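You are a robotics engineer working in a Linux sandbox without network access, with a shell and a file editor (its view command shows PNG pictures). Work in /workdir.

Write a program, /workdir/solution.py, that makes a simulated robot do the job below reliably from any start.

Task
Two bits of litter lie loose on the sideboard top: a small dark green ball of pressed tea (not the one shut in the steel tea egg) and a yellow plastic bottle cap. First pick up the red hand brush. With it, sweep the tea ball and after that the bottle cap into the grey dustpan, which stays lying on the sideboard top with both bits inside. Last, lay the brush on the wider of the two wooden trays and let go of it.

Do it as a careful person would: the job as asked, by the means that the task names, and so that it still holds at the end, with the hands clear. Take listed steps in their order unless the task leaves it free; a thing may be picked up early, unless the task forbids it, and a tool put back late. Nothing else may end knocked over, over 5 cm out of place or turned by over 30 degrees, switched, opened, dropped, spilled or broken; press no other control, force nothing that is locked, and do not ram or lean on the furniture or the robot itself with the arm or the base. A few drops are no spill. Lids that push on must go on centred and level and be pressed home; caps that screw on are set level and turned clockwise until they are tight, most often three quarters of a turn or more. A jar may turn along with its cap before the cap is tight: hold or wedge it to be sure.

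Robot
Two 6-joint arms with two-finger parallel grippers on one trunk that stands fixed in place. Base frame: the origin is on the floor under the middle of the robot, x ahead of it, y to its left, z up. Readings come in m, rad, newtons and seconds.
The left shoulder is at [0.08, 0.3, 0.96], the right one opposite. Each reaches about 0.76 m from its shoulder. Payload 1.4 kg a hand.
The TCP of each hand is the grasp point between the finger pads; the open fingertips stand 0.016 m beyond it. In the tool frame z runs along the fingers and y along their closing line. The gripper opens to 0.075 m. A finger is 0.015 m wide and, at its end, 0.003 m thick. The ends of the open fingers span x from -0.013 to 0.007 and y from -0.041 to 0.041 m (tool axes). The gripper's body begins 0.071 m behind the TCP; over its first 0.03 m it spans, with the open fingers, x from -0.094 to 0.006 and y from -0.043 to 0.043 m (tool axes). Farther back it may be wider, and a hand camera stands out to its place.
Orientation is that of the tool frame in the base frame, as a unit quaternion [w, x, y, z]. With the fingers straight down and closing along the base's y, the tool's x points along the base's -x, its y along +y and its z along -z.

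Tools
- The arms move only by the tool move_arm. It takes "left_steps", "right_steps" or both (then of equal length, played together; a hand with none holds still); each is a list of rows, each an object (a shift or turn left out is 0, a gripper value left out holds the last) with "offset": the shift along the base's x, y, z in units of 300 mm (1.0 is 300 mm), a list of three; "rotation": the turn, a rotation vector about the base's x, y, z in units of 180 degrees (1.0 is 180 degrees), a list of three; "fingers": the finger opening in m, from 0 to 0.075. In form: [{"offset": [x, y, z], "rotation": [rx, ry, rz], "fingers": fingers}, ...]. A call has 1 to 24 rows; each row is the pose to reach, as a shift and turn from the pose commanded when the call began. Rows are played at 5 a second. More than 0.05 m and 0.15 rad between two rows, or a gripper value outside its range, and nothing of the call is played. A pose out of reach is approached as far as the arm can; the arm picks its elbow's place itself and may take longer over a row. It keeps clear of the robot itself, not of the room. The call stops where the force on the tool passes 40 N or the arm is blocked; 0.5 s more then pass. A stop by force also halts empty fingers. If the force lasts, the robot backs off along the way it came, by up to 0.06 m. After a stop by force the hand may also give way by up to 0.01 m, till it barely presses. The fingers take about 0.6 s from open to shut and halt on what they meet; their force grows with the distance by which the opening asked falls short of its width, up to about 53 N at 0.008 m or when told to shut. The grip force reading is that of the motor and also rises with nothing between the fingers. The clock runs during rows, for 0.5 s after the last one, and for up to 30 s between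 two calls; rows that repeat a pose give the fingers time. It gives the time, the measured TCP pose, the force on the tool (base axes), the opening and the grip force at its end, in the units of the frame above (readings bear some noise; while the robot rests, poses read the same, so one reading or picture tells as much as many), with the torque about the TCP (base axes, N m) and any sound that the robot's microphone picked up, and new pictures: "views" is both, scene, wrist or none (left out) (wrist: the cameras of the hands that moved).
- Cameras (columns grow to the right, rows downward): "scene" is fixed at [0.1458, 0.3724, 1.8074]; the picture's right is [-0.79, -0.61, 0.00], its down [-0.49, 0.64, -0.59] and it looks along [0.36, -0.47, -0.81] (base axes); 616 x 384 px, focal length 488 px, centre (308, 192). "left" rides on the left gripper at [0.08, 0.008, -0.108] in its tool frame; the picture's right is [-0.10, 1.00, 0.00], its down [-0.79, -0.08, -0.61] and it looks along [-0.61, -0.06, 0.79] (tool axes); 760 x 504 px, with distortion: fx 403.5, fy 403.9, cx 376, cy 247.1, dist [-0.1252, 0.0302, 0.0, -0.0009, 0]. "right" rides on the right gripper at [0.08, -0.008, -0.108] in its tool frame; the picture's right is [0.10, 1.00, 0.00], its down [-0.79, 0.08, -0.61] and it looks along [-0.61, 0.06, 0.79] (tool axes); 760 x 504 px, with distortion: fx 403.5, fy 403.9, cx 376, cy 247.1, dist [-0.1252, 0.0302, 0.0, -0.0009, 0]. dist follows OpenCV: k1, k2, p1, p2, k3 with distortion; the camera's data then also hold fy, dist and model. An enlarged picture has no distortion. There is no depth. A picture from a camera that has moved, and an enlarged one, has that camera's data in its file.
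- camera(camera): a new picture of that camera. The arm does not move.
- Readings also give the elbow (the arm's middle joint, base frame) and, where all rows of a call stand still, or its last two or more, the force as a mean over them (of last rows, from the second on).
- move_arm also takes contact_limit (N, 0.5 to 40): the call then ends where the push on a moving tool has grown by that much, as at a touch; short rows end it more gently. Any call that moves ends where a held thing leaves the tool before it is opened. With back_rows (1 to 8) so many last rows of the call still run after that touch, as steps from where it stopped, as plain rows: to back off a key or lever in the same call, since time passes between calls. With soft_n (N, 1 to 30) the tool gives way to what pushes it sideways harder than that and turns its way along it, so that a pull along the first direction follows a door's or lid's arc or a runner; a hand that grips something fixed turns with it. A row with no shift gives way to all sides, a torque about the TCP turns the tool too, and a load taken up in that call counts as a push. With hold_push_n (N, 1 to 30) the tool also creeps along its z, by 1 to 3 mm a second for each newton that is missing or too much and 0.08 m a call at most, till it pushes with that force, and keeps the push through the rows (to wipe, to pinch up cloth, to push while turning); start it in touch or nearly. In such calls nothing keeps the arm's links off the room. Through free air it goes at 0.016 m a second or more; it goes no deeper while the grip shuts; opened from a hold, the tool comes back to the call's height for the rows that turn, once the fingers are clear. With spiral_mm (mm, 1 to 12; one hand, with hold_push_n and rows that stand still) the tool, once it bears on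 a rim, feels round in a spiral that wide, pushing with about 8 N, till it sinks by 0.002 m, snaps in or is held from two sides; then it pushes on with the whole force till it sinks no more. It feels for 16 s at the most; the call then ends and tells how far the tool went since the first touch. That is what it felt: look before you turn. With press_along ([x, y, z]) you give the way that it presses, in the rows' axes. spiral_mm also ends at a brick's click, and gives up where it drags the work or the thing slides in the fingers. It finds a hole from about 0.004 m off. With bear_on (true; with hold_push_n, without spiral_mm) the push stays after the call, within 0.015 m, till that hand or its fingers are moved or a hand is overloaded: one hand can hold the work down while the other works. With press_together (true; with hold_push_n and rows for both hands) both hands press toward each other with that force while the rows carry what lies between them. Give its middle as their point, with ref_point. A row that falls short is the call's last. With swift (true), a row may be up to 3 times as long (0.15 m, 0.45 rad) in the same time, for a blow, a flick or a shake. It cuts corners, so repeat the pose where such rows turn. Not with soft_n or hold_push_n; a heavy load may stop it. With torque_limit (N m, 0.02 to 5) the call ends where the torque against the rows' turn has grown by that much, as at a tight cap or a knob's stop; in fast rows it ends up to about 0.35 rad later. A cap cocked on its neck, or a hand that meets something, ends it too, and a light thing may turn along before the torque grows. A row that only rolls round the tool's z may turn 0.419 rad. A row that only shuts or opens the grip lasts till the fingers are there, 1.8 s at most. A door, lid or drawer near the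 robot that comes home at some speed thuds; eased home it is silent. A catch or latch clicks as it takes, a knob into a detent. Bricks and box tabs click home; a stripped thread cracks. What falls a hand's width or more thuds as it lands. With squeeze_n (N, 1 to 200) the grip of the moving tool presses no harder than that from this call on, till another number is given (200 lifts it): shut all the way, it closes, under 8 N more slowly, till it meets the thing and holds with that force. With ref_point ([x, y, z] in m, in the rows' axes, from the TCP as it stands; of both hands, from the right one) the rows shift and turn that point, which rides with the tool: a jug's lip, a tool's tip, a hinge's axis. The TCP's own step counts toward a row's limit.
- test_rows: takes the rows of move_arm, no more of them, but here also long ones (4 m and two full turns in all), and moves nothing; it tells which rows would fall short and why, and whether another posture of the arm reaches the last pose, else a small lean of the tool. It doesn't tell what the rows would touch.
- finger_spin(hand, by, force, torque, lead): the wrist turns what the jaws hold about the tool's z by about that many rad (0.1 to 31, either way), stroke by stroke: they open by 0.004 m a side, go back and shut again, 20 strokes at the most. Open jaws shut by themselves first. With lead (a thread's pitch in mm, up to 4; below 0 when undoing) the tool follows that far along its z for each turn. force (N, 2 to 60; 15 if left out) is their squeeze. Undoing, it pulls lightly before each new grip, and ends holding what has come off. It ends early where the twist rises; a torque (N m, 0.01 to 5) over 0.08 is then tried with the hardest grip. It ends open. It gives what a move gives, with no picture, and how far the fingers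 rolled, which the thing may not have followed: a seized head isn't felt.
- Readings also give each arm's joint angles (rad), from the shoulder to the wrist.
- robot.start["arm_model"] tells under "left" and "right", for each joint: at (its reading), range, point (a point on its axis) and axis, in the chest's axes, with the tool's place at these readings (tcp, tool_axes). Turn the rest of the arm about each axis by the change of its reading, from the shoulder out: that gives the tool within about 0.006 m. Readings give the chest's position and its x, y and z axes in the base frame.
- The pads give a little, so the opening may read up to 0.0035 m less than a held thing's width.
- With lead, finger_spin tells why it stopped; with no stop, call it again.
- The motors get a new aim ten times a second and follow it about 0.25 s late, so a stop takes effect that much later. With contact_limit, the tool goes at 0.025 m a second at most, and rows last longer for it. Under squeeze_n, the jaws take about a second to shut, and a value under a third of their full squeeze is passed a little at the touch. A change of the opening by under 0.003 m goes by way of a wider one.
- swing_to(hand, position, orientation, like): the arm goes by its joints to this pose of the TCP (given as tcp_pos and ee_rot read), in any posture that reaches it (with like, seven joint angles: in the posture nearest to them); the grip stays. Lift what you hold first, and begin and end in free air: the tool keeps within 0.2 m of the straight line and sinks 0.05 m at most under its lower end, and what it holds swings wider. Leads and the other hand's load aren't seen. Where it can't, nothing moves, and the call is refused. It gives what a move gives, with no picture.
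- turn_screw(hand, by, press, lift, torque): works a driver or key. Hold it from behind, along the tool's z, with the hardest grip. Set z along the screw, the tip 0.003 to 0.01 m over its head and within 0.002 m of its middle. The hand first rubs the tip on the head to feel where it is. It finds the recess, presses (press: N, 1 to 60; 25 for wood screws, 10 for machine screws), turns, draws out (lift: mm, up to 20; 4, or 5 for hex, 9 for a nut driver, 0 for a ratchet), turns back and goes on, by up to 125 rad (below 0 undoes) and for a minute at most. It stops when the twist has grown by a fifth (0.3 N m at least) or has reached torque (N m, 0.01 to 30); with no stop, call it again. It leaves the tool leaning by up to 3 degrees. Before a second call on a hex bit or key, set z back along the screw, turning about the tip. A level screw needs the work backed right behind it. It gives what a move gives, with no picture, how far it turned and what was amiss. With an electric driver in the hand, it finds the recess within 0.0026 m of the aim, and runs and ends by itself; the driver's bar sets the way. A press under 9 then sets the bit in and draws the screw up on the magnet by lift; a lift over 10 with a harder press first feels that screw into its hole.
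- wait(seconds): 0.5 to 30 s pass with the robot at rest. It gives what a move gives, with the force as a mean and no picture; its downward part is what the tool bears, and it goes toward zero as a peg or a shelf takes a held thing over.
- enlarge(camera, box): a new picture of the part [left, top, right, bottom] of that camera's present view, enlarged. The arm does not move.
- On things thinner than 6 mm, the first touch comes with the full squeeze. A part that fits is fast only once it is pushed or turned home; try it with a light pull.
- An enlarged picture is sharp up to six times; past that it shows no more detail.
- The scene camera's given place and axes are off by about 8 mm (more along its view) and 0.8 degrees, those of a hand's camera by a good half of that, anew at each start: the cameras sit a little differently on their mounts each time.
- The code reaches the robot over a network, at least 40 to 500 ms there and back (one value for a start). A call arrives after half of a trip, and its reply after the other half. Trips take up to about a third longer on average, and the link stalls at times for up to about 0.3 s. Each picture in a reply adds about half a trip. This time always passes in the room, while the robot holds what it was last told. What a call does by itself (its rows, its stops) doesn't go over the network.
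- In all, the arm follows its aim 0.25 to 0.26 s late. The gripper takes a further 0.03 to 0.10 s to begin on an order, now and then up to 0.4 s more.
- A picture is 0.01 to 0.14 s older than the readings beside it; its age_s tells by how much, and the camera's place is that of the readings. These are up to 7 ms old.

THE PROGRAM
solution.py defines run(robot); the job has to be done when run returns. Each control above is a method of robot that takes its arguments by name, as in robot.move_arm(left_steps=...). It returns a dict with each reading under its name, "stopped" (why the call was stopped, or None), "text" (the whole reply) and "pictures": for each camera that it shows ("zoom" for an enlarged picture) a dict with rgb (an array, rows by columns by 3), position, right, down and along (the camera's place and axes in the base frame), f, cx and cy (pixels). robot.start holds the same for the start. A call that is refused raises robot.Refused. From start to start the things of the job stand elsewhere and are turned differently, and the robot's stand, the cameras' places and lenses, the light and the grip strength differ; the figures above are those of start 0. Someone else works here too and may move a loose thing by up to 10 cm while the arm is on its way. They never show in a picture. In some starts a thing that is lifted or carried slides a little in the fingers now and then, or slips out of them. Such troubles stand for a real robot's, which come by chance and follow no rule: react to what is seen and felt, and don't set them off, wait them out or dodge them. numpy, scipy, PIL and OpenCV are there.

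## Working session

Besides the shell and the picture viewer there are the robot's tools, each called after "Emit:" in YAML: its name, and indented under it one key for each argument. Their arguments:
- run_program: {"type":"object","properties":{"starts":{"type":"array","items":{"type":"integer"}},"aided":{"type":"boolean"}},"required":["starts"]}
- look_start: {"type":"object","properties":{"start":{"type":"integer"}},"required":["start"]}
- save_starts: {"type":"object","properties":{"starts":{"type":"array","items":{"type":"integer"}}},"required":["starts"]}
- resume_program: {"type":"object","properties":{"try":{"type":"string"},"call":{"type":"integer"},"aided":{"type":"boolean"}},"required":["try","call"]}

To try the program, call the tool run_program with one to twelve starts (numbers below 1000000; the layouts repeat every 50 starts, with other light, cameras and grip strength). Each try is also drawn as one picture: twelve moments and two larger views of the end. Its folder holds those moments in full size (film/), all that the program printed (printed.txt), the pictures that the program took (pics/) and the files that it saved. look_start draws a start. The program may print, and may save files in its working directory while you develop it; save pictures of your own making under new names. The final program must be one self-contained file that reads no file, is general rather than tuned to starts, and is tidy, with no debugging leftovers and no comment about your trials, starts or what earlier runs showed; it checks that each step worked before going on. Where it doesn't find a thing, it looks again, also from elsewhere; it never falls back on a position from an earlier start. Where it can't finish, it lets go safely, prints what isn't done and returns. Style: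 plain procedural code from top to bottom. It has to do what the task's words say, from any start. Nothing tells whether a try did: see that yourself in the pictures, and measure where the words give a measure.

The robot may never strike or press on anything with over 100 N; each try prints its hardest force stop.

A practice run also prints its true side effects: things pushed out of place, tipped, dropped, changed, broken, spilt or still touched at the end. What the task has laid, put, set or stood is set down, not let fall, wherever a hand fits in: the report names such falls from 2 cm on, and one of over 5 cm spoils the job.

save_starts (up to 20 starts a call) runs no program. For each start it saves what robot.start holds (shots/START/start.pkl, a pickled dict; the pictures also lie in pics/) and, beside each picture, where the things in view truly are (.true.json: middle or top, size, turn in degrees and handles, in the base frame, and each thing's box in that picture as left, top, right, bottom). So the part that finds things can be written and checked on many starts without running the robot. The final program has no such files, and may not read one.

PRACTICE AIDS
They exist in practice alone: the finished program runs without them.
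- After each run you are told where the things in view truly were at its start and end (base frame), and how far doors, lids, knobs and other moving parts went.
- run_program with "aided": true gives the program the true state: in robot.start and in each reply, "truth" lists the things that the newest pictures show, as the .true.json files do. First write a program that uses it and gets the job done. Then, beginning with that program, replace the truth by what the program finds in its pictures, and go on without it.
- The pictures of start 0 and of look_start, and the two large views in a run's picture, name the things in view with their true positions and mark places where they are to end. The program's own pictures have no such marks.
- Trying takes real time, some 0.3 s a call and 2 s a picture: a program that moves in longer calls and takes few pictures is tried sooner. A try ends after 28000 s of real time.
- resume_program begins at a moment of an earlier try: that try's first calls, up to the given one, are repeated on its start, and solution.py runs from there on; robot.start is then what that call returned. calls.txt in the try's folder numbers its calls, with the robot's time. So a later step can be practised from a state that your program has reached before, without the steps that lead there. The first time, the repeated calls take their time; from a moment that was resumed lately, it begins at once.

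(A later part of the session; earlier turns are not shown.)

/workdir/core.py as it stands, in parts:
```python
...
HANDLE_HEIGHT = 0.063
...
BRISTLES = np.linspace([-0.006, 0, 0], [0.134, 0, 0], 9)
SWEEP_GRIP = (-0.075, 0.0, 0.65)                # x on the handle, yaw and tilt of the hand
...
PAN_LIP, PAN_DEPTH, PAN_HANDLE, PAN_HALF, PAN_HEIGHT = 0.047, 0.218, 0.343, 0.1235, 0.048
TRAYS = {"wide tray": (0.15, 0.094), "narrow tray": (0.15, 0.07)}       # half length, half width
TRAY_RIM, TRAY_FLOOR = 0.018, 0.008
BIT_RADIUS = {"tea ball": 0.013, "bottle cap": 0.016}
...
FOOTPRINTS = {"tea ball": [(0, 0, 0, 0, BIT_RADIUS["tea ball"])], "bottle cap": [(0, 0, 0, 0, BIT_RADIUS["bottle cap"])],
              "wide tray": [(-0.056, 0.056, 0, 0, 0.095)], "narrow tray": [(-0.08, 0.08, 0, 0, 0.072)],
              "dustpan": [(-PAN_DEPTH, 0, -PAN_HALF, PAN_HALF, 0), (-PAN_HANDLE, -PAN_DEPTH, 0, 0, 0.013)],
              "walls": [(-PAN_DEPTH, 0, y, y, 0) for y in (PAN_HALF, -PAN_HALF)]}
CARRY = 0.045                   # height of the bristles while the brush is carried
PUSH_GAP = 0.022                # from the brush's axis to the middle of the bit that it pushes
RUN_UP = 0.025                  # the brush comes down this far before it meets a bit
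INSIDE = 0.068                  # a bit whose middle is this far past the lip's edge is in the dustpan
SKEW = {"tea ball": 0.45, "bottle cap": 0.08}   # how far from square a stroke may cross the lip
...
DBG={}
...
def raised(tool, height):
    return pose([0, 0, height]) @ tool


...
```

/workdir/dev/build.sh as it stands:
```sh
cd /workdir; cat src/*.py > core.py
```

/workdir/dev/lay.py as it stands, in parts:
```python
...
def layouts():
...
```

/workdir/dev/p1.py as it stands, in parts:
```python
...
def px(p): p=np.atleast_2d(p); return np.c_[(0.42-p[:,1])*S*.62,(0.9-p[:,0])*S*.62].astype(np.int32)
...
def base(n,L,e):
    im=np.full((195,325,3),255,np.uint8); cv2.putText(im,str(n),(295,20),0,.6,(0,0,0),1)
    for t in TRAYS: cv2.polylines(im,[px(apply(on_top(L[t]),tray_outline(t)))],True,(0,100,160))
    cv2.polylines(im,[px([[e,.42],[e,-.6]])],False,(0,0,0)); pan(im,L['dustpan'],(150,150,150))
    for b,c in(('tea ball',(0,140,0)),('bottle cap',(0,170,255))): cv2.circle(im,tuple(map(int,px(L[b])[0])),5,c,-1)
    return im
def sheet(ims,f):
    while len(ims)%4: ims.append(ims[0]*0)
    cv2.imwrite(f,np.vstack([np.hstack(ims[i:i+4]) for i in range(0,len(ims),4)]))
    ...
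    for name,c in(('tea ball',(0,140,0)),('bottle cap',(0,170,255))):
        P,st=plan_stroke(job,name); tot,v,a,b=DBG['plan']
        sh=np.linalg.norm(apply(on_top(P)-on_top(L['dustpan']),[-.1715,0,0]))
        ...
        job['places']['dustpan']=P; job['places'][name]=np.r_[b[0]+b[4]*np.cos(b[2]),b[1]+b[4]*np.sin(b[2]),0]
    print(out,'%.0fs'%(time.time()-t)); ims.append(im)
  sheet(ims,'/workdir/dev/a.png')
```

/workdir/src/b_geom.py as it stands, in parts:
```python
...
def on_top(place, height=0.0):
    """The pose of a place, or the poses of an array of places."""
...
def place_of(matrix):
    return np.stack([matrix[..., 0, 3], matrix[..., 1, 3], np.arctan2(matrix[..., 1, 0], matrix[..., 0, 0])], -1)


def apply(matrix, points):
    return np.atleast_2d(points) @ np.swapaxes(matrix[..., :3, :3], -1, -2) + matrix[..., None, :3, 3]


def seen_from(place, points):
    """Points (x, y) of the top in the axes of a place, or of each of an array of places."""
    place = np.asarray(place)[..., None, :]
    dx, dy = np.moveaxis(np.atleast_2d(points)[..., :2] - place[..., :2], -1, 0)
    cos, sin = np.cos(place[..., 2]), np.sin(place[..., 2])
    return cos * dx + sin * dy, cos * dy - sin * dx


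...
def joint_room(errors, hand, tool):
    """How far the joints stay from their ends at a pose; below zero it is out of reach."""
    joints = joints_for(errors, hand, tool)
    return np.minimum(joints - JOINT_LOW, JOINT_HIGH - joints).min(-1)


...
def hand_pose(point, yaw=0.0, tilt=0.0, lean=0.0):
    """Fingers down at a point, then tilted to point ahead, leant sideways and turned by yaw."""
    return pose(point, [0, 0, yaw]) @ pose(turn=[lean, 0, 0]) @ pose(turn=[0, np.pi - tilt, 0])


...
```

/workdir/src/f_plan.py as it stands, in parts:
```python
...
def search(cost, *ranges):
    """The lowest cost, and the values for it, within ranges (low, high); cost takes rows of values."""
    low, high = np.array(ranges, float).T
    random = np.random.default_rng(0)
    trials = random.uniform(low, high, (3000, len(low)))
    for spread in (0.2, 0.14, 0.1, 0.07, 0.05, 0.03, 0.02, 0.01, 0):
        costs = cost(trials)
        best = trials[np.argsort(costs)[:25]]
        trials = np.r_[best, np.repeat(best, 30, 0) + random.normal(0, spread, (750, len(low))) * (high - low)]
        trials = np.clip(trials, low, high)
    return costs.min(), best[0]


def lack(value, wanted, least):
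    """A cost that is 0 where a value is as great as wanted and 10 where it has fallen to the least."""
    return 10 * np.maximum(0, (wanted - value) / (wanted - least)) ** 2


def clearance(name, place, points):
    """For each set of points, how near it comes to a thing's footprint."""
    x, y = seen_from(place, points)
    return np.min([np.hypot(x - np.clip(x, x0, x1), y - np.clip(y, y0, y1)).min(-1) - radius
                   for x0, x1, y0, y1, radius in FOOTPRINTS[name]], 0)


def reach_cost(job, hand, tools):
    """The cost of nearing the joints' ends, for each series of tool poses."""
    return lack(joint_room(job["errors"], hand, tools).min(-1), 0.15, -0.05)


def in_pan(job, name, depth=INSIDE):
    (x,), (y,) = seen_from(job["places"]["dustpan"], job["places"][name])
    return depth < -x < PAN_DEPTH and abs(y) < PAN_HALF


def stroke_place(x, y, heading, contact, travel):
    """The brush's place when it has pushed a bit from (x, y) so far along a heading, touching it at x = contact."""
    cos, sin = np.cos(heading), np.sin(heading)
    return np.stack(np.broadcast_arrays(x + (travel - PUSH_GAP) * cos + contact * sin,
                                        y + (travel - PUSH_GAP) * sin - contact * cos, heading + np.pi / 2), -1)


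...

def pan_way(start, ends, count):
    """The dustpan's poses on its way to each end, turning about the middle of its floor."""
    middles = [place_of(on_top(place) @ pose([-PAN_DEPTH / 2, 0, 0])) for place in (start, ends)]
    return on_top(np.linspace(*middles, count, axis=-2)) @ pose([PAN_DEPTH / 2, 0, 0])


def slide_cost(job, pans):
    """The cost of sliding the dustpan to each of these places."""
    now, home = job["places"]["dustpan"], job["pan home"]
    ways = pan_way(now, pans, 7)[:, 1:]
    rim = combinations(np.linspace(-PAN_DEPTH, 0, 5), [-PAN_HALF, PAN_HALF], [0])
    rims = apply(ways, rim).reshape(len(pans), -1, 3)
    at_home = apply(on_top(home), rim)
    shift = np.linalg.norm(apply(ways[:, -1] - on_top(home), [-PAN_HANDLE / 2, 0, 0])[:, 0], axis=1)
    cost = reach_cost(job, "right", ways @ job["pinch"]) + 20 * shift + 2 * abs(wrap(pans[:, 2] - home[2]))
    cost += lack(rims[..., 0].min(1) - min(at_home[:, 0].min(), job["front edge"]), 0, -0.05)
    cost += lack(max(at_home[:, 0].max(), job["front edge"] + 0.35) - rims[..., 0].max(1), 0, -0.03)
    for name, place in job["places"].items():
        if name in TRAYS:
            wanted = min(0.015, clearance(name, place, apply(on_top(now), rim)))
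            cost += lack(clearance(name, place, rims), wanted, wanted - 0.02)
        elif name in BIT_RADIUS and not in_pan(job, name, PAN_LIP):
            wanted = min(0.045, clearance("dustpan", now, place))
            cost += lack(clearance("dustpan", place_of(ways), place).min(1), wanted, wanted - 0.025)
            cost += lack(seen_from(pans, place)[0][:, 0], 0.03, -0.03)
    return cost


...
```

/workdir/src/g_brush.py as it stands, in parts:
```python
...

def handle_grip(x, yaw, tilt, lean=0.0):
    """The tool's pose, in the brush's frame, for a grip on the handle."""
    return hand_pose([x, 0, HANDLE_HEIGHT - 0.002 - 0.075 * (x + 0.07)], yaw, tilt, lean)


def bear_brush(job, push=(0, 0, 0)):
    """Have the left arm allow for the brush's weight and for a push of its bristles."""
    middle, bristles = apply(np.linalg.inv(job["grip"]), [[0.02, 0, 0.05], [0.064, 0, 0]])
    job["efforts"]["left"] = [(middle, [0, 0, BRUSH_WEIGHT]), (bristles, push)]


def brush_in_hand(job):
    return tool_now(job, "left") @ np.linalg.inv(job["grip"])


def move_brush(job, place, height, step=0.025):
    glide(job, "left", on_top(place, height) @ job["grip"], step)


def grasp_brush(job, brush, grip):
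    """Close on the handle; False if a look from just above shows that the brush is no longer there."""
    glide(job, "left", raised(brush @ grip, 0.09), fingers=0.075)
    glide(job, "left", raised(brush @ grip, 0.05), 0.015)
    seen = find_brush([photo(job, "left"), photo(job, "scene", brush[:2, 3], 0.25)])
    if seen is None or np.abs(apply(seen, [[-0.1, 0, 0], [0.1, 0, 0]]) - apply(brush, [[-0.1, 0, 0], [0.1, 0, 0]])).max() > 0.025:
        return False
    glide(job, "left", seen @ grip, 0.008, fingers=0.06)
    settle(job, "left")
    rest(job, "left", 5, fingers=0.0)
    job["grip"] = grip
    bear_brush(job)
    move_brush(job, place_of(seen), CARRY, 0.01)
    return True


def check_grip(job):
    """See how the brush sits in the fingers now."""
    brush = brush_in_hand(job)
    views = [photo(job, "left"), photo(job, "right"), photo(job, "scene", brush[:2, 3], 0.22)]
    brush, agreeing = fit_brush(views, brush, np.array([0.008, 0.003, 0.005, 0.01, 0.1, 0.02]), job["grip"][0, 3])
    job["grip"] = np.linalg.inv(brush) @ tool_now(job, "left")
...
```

View /workdir/dev/a.png

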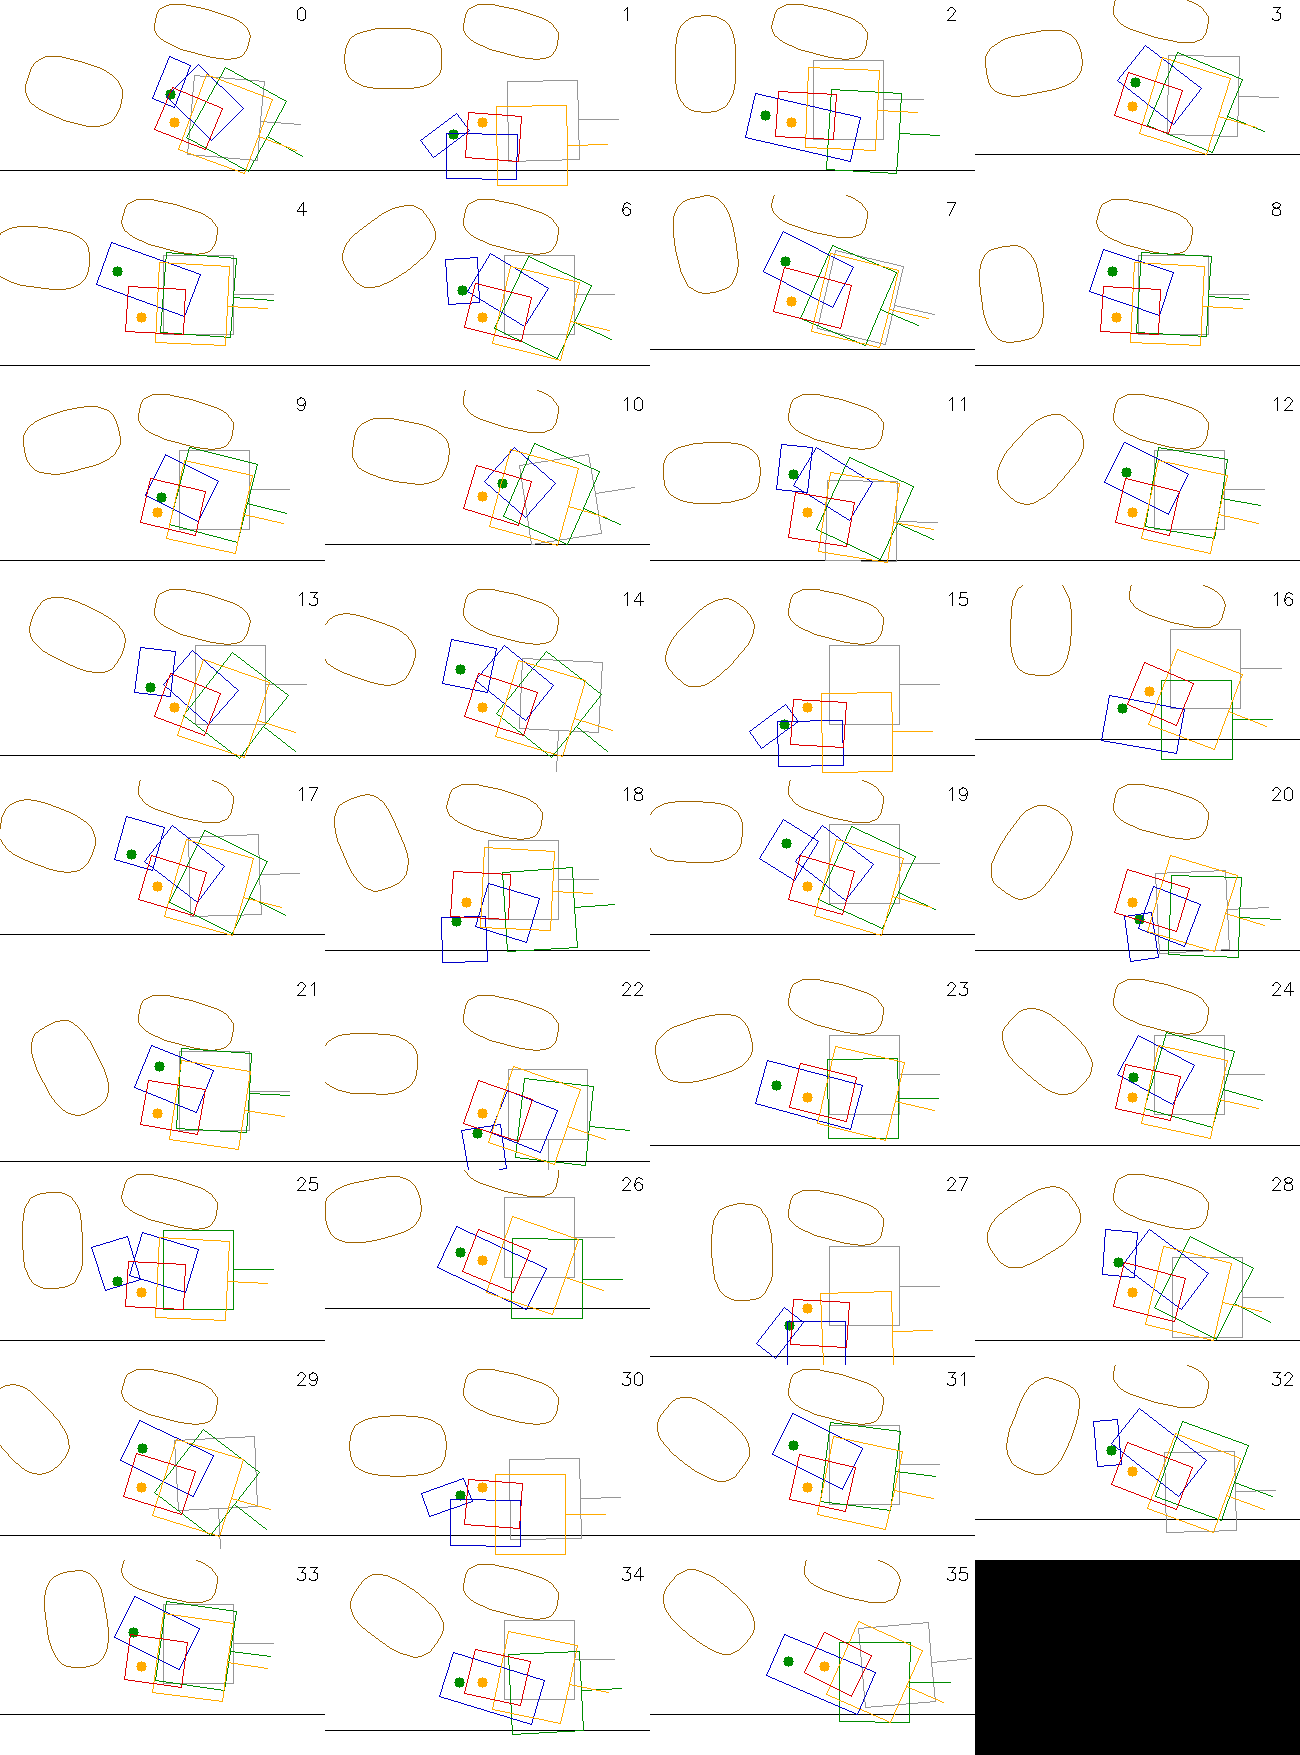

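```bash
cd /workdir; python3 - <<'E'
s=open('src/f_plan.py').read()
a=s.index('def stroke_place'); b=s.index('def pan_way')
s=s[:a]+'''def stroke_place(stroke, travel):
    """The brush's place when it has pushed a bit so far. A stroke is the bit's x and y, the brush's yaw,
    the x at which the brush touches the bit, and the length: to the brush's right, or below zero to its left."""
    x, y, yaw, contact, length = np.transpose(stroke)
    ahead = np.sign(length) * (travel - PUSH_GAP)
    return np.stack(np.broadcast_arrays(x + ahead * np.sin(yaw) - contact * np.cos(yaw),
                                        y - ahead * np.cos(yaw) - contact * np.sin(yaw), yaw), -1)


def stroke_cost(job, strokes, others, pans):
    """The cost of strokes, given where the other loose bit and the dustpan lie for each."""
    contact, length = strokes[:, 3:].T
    brushes = on_top(stroke_place(strokes, np.linspace(-RUN_UP, abs(length), 13))).swapaxes(0, 1)
    bristles = apply(brushes, BRISTLES).reshape(len(strokes), -1, 3)
    cost = reach_cost(job, "left", brushes[:, ::4] @ job["grip"]) + 4 * abs(length)
    cost += lack(np.minimum(contact - BRISTLES[0, 0], BRISTLES[-1, 0] - contact), 0.045, 0.005)
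    cost += lack(clearance("walls", pans, bristles), 0.028, 0.012)
    for tray in TRAYS.keys() & job["places"].keys():
        cost += lack(clearance(tray, job["places"][tray], bristles), 0.022, 0.006)
    for name, points in others.items():
        x, y = seen_from(strokes[:, :3], points[:, None])
        x, travel = x[:, 0] + contact, PUSH_GAP - np.sign(length) * y[:, 0]
        beside = np.maximum(BRISTLES[0, 0] - x, x - BRISTLES[-1, 0])
        beyond = np.maximum(-RUN_UP - travel, travel - abs(length)) - 0.006
        cost += lack(np.maximum(beside, beyond) - BIT_RADIUS[name], 0.032, 0.014)
    return cost


'''+s[b:]
s=s.replace('''def slide_cost(job, pans):
    """The cost of sliding the dustpan to each of these places."""''','''def slide_cost(job, pans, bits):
    """The cost of sliding the dustpan to each of these places, given where the loose bits lie for each."""''')
a=s.index('    for name, place in job["places"].items():\n        if name in TRAYS:\n            wanted')
s=s[:a]+'''    for tray in TRAYS.keys() & job["places"].keys():
        wanted = min(0.015, clearance(tray, job["places"][tray], apply(on_top(now), rim)))
        cost += lack(clearance(tray, job["places"][tray], rims), wanted, wanted - 0.02)
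    for points in bits.values():
        wanted = np.minimum(0.05, clearance("dustpan", now, points[:, None]))
        cost += lack(clearance("dustpan", place_of(ways), points[:, None, None]).min(1), wanted, wanted - 0.02)
    return cost


def plan_stroke(job, name):
    """The bit to push next, the stroke, and the dustpan's place for it. The stroke takes the named bit
    into the dustpan; or, with None for that place, it moves one of the bits to make way for such a stroke."""
    now = job["places"]["dustpan"]
    loose = {bit: job["places"][bit][:2] for bit in BIT_RADIUS if bit == name or not in_pan(job, bit, PAN_LIP)}

    def strokes_of(values, moved):
        pans, (yaw, contact, length, skew, last_contact, depth) = values[:, :3], values[:, 3:].T
        bits = {bit: np.tile(point, (len(values), 1)) for bit, point in loose.items()}
        first = np.c_[bits[moved], yaw, contact, length]
        bits[moved] = bits[moved] + np.c_[length * np.sin(yaw), -length * np.cos(yaw)]
        way_in = (seen_from(pans, bits[name][:, None])[0][:, 0] + depth) / np.cos(skew)
        return first, np.c_[bits[name], pans[:, 2] - np.pi / 2 + skew, last_contact, np.maximum(way_in, 0.01)], bits

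    def cost(values, moved):
        pans, skew, depth = values[:, :3], values[:, 6], values[:, 8]
        first, last, bits = strokes_of(values, moved)
        total = stroke_cost(job, last, {bit: bits[bit] for bit in bits if bit != name}, pans)
        x, y = seen_from(pans, apply(on_top(stroke_place(last, last[:, 4])), BRISTLES))
        total += lack(PAN_HALF - abs(y).max(1), 0.01, 0) + lack(x.min(1), -0.11, -0.14)
        total += lack(depth, 0.11, INSIDE) + (skew / SKEW[name]) ** 2
        for bit, points in bits.items():
            if not in_pan(job, bit, -0.03):
                total += lack(seen_from(pans, points[:, None])[0][:, 0], 0.03, -0.01)
        if first[:, 4].any():
            total += 2 + stroke_cost(job, first, {bit: bits[bit] for bit in bits if bit != moved}, now)
            total += lack(clearance("dustpan", now, bits[moved][:, None]), 0.045, 0.02)
            total += lack(bits[moved][:, 0] - job["front edge"], 0.1, 0.06)
            for tray in TRAYS.keys() & job["places"].keys():
                total += lack(clearance(tray, job["places"][tray], bits[moved][:, None]), 0.08, 0.03)
        return total + (0.5 + slide_cost(job, pans, bits) if (pans != now).any() else 0)

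    x, y = loose[name]
    pan_ranges = [np.c_[now, now], [(x - 0.18, x + 0.15), (y - 0.28, y), (0.7, 1.8)]]
    first_ranges = [(name, [(0, 0)] * 3)] + [(bit, [(-2.2, 1.4), (0.01, 0.12), lengths])
                                             for bit in loose for lengths in ((0.03, 0.2), (-0.2, -0.03))]
    last_ranges = [(-SKEW[name], SKEW[name]), (0.01, 0.12), (INSIDE + 0.012, 0.11)]
    total, values, moved = min(((*search(lambda values: cost(values, moved), *pan, *first, *last_ranges), moved)
                            for pan in pan_ranges for moved, first in first_ranges), key=lambda plan: plan[0])
    (first,), (last,), _ = strokes_of(values[None], moved)
    DBG['plan']=(total,values,first,last)
    return (moved, first, None) if first[4] else (name, last, values[:3])
'''
open('src/f_plan.py','w').write(s)
s=open('dev/p1.py').read()
a=s.index("        P,st=plan_stroke"); b=s.index("    print(out,")
s=s[:a]+'''      for k in range(5):
        mv,st,P=plan_stroke(job,name); tot,v,a,b=DBG['plan']
        out+=' | %.0f %s s%d'%(tot,mv[0],st[3]*1e3)
        A,B=[apply(on_top(stroke_place(st,tr)),BRISTLES[[0,-1]]) for tr in(-RUN_UP,abs(st[4]))]
        cv2.polylines(im,[px(np.r_[A,B[::-1]])],True,(200,0,200) if P is None else (200,0,0) if name[0]=='t' else (0,0,220))
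        job['places'][mv]=np.r_[st[0]+st[4]*np.sin(st[2]),st[1]-st[4]*np.cos(st[2]),0]
        cv2.polylines(im,[px([st[:2],job['places'][mv][:2]])],False,(0,0,0))
        if P is not None:
            sh=np.linalg.norm(apply(on_top(P)-on_top(L['dustpan']),[-.1715,0,0]))
            out+=' pan %d,%d d%d'%(sh*1e3,np.degrees(P[2]),v[8]*1e3); pan(im,P,c); job['places']['dustpan']=P; break
        out+=' L%d'%(st[4]*1e3)
'''+s[b:]
open('dev/p1.py','w').write(s)
E
sh dev/build.sh; python3 dev/p1.py
```

```text
 0 | 8 b s101 L-108 | 2 t s40 pan 1,68 d109 | 3 b s51 pan 46,75 d109 10s
 1 | 5 b s44 L-108 | 3 t s45 pan 53,89 d109 | 2 b s76 pan 9,69 d108 9s
 2 | 9 b s21 L-133 | 2 t s82 pan 46,93 d107 | 2 b s89 pan 35,80 d108 10s
 3 | 7 b s102 L-145 | 3 t s88 pan 56,81 d107 | 4 b s91 pan 131,89 d108 9s
 4 | 2 t s62 pan 7,85 d103 | 2 b s41 pan 36,87 d106 5s
 6 | 7 b s100 L-139 | 3 t s36 pan 29,82 d108 | 3 b s43 pan 72,85 d108 9s
 7 | 3 b s79 L48 | 1 t s87 pan 0,77 d109 | 2 b s37 pan 39,82 d109 9s
 8 | 2 t s76 pan 8,84 d110 | 2 b s41 pan 36,87 d106 7s
 9 | 15 b s120 L-149 | 2 t s54 pan 40,85 d107 | 3 b s53 pan 67,84 d109 12s
10 | 8 b s104 L-75 | 4 t s90 pan 34,86 d103 | 4 b s69 pan 87,71 d108 12s
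11 | 5 b s87 L-106 | 2 t s87 pan 5,74 d110 | 2 b s69 pan 20,85 d108 13s
12 | 4 b s54 L30 | 2 t s74 pan 0,90 d104 | 4 b s38 pan 92,80 d107 9s
13 | 13 b s116 L-192 | 3 t s61 pan 74,85 d106 | 4 b s61 pan 118,86 d109 10s
14 | 6 b s88 L-139 | 4 t s37 pan 1,52 d109 | 5 b s35 pan 5,73 d109 10s
15 | 6 b s38 L-134 | 3 t s36 pan 92,90 d107 | 3 b s88 pan 50,76 d109 12s
16 | 8 b s34 L-191 | 4 t s43 pan 136,88 d106 | 4 b s85 pan 113,75 d109 13s
17 | 6 b s87 L-118 | 3 t s49 pan 48,77 d109 | 4 b s55 pan 94,82 d107 11s
18 | 9 b s18 L-97 | 3 t s63 pan 89,95 d109 | 2 b s81 pan 32,87 d109 11s
19 | 6 b s79 L-127 | 3 t s72 pan 41,80 d109 | 3 b s39 pan 85,81 d109 12s
20 | 13 b s10 L-135 | 2 t s38 pan 10,89 d102 | 3 b s43 pan 21,79 d109 12s
21 | 2 t s84 pan 5,85 d109 | 3 b s38 pan 56,80 d105 7s
22 | 15 b s16 L-119 | 8 t s37 pan 30,98 d101 | 5 b s37 pan 8,75 d108 12s
23 | 8 b s29 L-119 | 4 t s97 pan 79,90 d109 | 3 b s89 pan 51,75 d108 11s
24 | 10 b s112 L-86 | 3 t s31 pan 32,77 d108 | 5 b s35 pan 112,72 d108 11s
25 | 9 b s20 L57 | 3 t s43 L98 | 1 t s47 pan 0,90 d108 | 3 b s38 pan 79,89 d107 13s
26 | 45 t s120 L93 | 14 b s19 L-122 | 8 t s44 pan 122,88 d104 | 4 b s77 pan 125,81 d108 17s
27 | 7 b s25 L-76 | 3 t s60 pan 102,90 d106 | 2 b s79 pan 40,82 d108 12s
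28 | 5 b s84 L-165 | 2 t s88 pan 0,90 d103 | 4 b s52 pan 87,83 d109 12s
29 | 4 t s56 pan 27,56 d106 | 4 b s39 pan 2,73 d108 7s
30 | 7 b s27 L-65 | 3 t s81 pan 31,90 d104 | 2 b s79 pan 2,69 d109 12s
31 | 4 b s76 L30 | 2 t s69 pan 0,90 d102 | 4 b s37 pan 89,81 d103 10s
32 | 9 b s104 L-158 | 3 t s48 pan 8,70 d109 | 4 b s98 pan 71,83 d107 9s
33 | 5 t s30 pan 22,78 d100 | 3 b s51 pan 63,83 d106 5s
34 | 9 b s19 L-109 | 3 t s77 pan 86,90 d109 | 3 b s90 pan 48,77 d107 10s
35 | 9 b s26 L-120 | 5 t s95 pan 122,91 d106 | 5 b s89 pan 113,67 d108 10s
```

```bash
cd /workdir; python3 - <<'E'
s=open('src/f_plan.py').read()
s=s.replace('''            total += 2 + stroke_cost(job, first, {bit: bits[bit] for bit in bits if bit != moved}, now)
''','''            total += stroke_cost(job, first, {bit: bits[bit] for bit in bits if bit != moved}, now)
            total += 2 if moved == name else 5
''')
s=s.replace("(3000, len(low))","(6000, len(low))")
s+='''

def handle_grip(x, yaw, tilt, lean=0.0):
    """The tool's pose, in the brush's frame, for a grip on the handle."""
    return hand_pose([x, 0, HANDLE_HEIGHT - 0.002 - 0.075 * (x + 0.07)], yaw, tilt, lean)


def plan_turn(job):
    """A hand, a grip and a free place to stand the brush at, so that the left hand can take it for sweeping."""
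    brush = job["brush"]

    def cost(places, hand, grip):
        ends = np.stack([on_top(places), on_top(places, CARRY)], 1)
        axis = apply(ends[:, 0], np.linspace([-0.14, 0, 0], [0.14, 0, 0], 15))
        total = reach_cost(job, hand, ends @ grip) + reach_cost(job, "left", ends @ handle_grip(*SWEEP_GRIP))
        total += 10 * np.linalg.norm(places[:, :2] - brush[:2, 3], axis=1)
        total += lack(axis[:, 6:, 0].min(1) - job["front edge"], 0.04, 0.01)
        total += lack(max(0.3, brush[1, 3]) - axis[:, 6:, 1].max(1), 0, -0.03)
        for name in FOOTPRINTS.keys() & job["places"].keys():
            total += lack(clearance(name, job["places"][name], axis if name == "dustpan" else axis[:, 6:]), 0.045, 0.02)
        return total + reach_cost(job, hand, np.array([brush, raised(brush, CARRY)]) @ grip) + (hand == "right")

    plans = [(*search(lambda places: cost(places, hand, grip), (0.3, 0.65), (-0.1, 0.36), (-1.8, 1.3)), hand, grip)
             for hand in SIDE for grip in (handle_grip(-0.055, yaw, tilt) for yaw in (0, np.pi) for tilt in (0, 0.3, 0.6))]
    DBG['plan']=[p[0] for p in plans]
    return min(plans, key=lambda plan: plan[0])[1:]


def plan_laying(job):
    """The place on the wide tray, as central and as much along it as the left hand can bring the brush."""
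    tray = job["places"]["wide tray"]

    def cost(places):
        ends = np.stack([on_top(places, TRAY_FLOOR), on_top(places, CARRY)], 1)
        inward = -clearance("wide tray", tray, apply(ends[:, 0], [BRISTLES[0], BRISTLES[-1], [-0.142, 0, 0]])[:, :, None])
        return (2 * reach_cost(job, "left", ends @ job["grip"]) + lack(inward[:, :2].min(1), 0.03, 0.005)
                + lack(inward[:, 2], 0.01, -0.2) + 20 * np.linalg.norm(places[:, :2] - tray[:2], axis=1))

    DBG['plan']=search(cost, (tray[0] - 0.15, tray[0] + 0.1), (tray[1] - 0.12, tray[1] + 0.12), (-2, 1.6))
    return DBG['plan'][1]
'''
open('src/f_plan.py','w').write(s)
s=open('src/g_brush.py').read()
a=s.index('def handle_grip'); b=s.index('def bear_brush')
open('src/g_brush.py','w').write(s[:a]+s[b:])
E
cat > dev/p2.py <<'E'
from p1 import *
ims=[]
def br(im,B,c):
    cv2.polylines(im,[px(apply(B,[[-.142,0,0],[0,0,0]]))],False,c,2); cv2.polylines(im,[px(apply(B,[[.13,0,0],[0,0,0]]))],False,c,9)
for n,L,e in layouts():
    im=base(n,L,e); t=time.time()
    job={'errors':np.zeros(42),'places':dict(L),'front edge':e,'grip':handle_grip(*SWEEP_GRIP),'brush':on_top(L['brush'])}
    room=joint_room(job['errors'],'left',np.array([job['brush'],raised(job['brush'],CARRY)])@job['grip']).min()
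    out='%2d yaw %4d room %.2f'%(n,np.degrees(L['brush'][2]),room); br(im,job['brush'],(0,0,255))
    P=plan_laying(job); br(im,on_top(P),(0,160,0)); out+=' lay %.0f %.2f'%(DBG['plan'][0],joint_room(job['errors'],'left',on_top(P,.008)@job['grip']))
    if room<0.05:
        P,h,g=plan_turn(job); out+=' %s'%np.array(DBG['plan']).astype(int); br(im,on_top(P),(255,0,0))
    print(out); ims.append(im)
sheet(ims,'/workdir/dev/a.png')
E
sh dev/build.sh; cd dev; python3 p2.py
```

```text
 0 yaw  -91 room 0.36 lay 1 0.35
 1 yaw  -90 room -0.04 lay 2 0.35 [  2   1   3   1   5  20  95 109 154  73  71  57]
 2 yaw -104 room -0.54 lay 0 0.60 [  0  11  63   1   0   2 235 245 271  65  59  58]
 3 yaw  -58 room 0.81 lay 1 0.36
 4 yaw  -73 room 0.16 lay 2 0.36
 6 yaw   94 room -0.68 lay 1 0.35 [  4  89 155  55   0   3  61  56  56  62  87 152]
 7 yaw   67 room -0.10 lay 1 0.35 [  1   2   7   1   4  17  74  57  56 219 245 267]
 8 yaw  -85 room 0.40 lay 0 1.10
 9 yaw  100 room -0.78 lay 2 0.35 [ 20  42 131   2   0   2  61  56  11  60  93 158]
10 yaw   75 room -0.39 lay 2 0.35 [  1   9  39   3   2   9  71  57   1 147 177 203]
11 yaw  -85 room 0.11 lay 1 0.36
12 yaw -106 room -0.36 lay 0 0.36 [  0   4  38   0   0   2 254 265 289  61  59  58]
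13 yaw   89 room -0.69 lay 3 0.35 [ 14  97 158  55   6   3  60  56   1  61  99 167]
14 yaw  124 room -0.80 lay 1 0.36 [ 75 104 210  55   0   2  59  57  56  60  58  77]
15 yaw   81 room -0.27 lay 1 0.36 [  0   2  24   0   0   2  62  56   1 143 162 200]
16 yaw  -92 room 0.10 lay 2 0.35
17 yaw   79 room -0.62 lay 1 0.35 [  2  22 131  10   2   9  67  57   1 109 132 190]
18 yaw  -77 room 0.32 lay 0 0.37
19 yaw  -82 room -0.09 lay 3 0.35 [  1   2   6   1   4  17  78  90 140  71  60  59]
20 yaw  -78 room 0.42 lay 0 0.57
21 yaw   96 room -0.80 lay 0 0.74 [107 136 211  55   1   3   1   1   1   7  23  58]
22 yaw  -92 room -0.01 lay 1 0.33 [  0   0   1   0   0   1 145 164 199  58  59  57]
23 yaw  -93 room -0.36 lay 1 0.36 [  2   9  35   4   2   3 130 145 180  62  59  58]
24 yaw  -85 room 0.13 lay 0 0.36
25 yaw   77 room -0.17 lay 0 0.76 [  0   0  13   0   0   2  62  57   1 178 195 230]
26 yaw  -87 room -0.34 lay 4 0.35 [ 10  11  33   8  16  34 123 114 146  91  82  61]
27 yaw   97 room -0.77 lay 0 0.76 [ 14  34 108   2   0   1  65  56   1  59  97 166]
28 yaw   80 room -0.68 lay 1 0.35 [  1  30 156  12   0   3  58   1   1  87 121 200]
29 yaw  -80 room 0.01 lay 0 0.36 [  0   0   1   0   0   5  76  93 143  62  59  58]
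30 yaw   75 room -0.20 lay 1 0.36 [  0   3  15   1   0   3  66  58  56 171 193 217]
31 yaw   78 room -0.67 lay 0 0.36 [ 14  94 154  55   8   4  37   1   1  63  89 207]
32 yaw  -77 room 0.20 lay 0 0.44
33 yaw  -83 room 0.12 lay 0 0.35
34 yaw -126 room -0.75 lay 1 0.35 [ 16  36 188   6   0   2 398 394 396  65  59  58]
35 yaw  -89 room 0.13 lay 1 0.35
```

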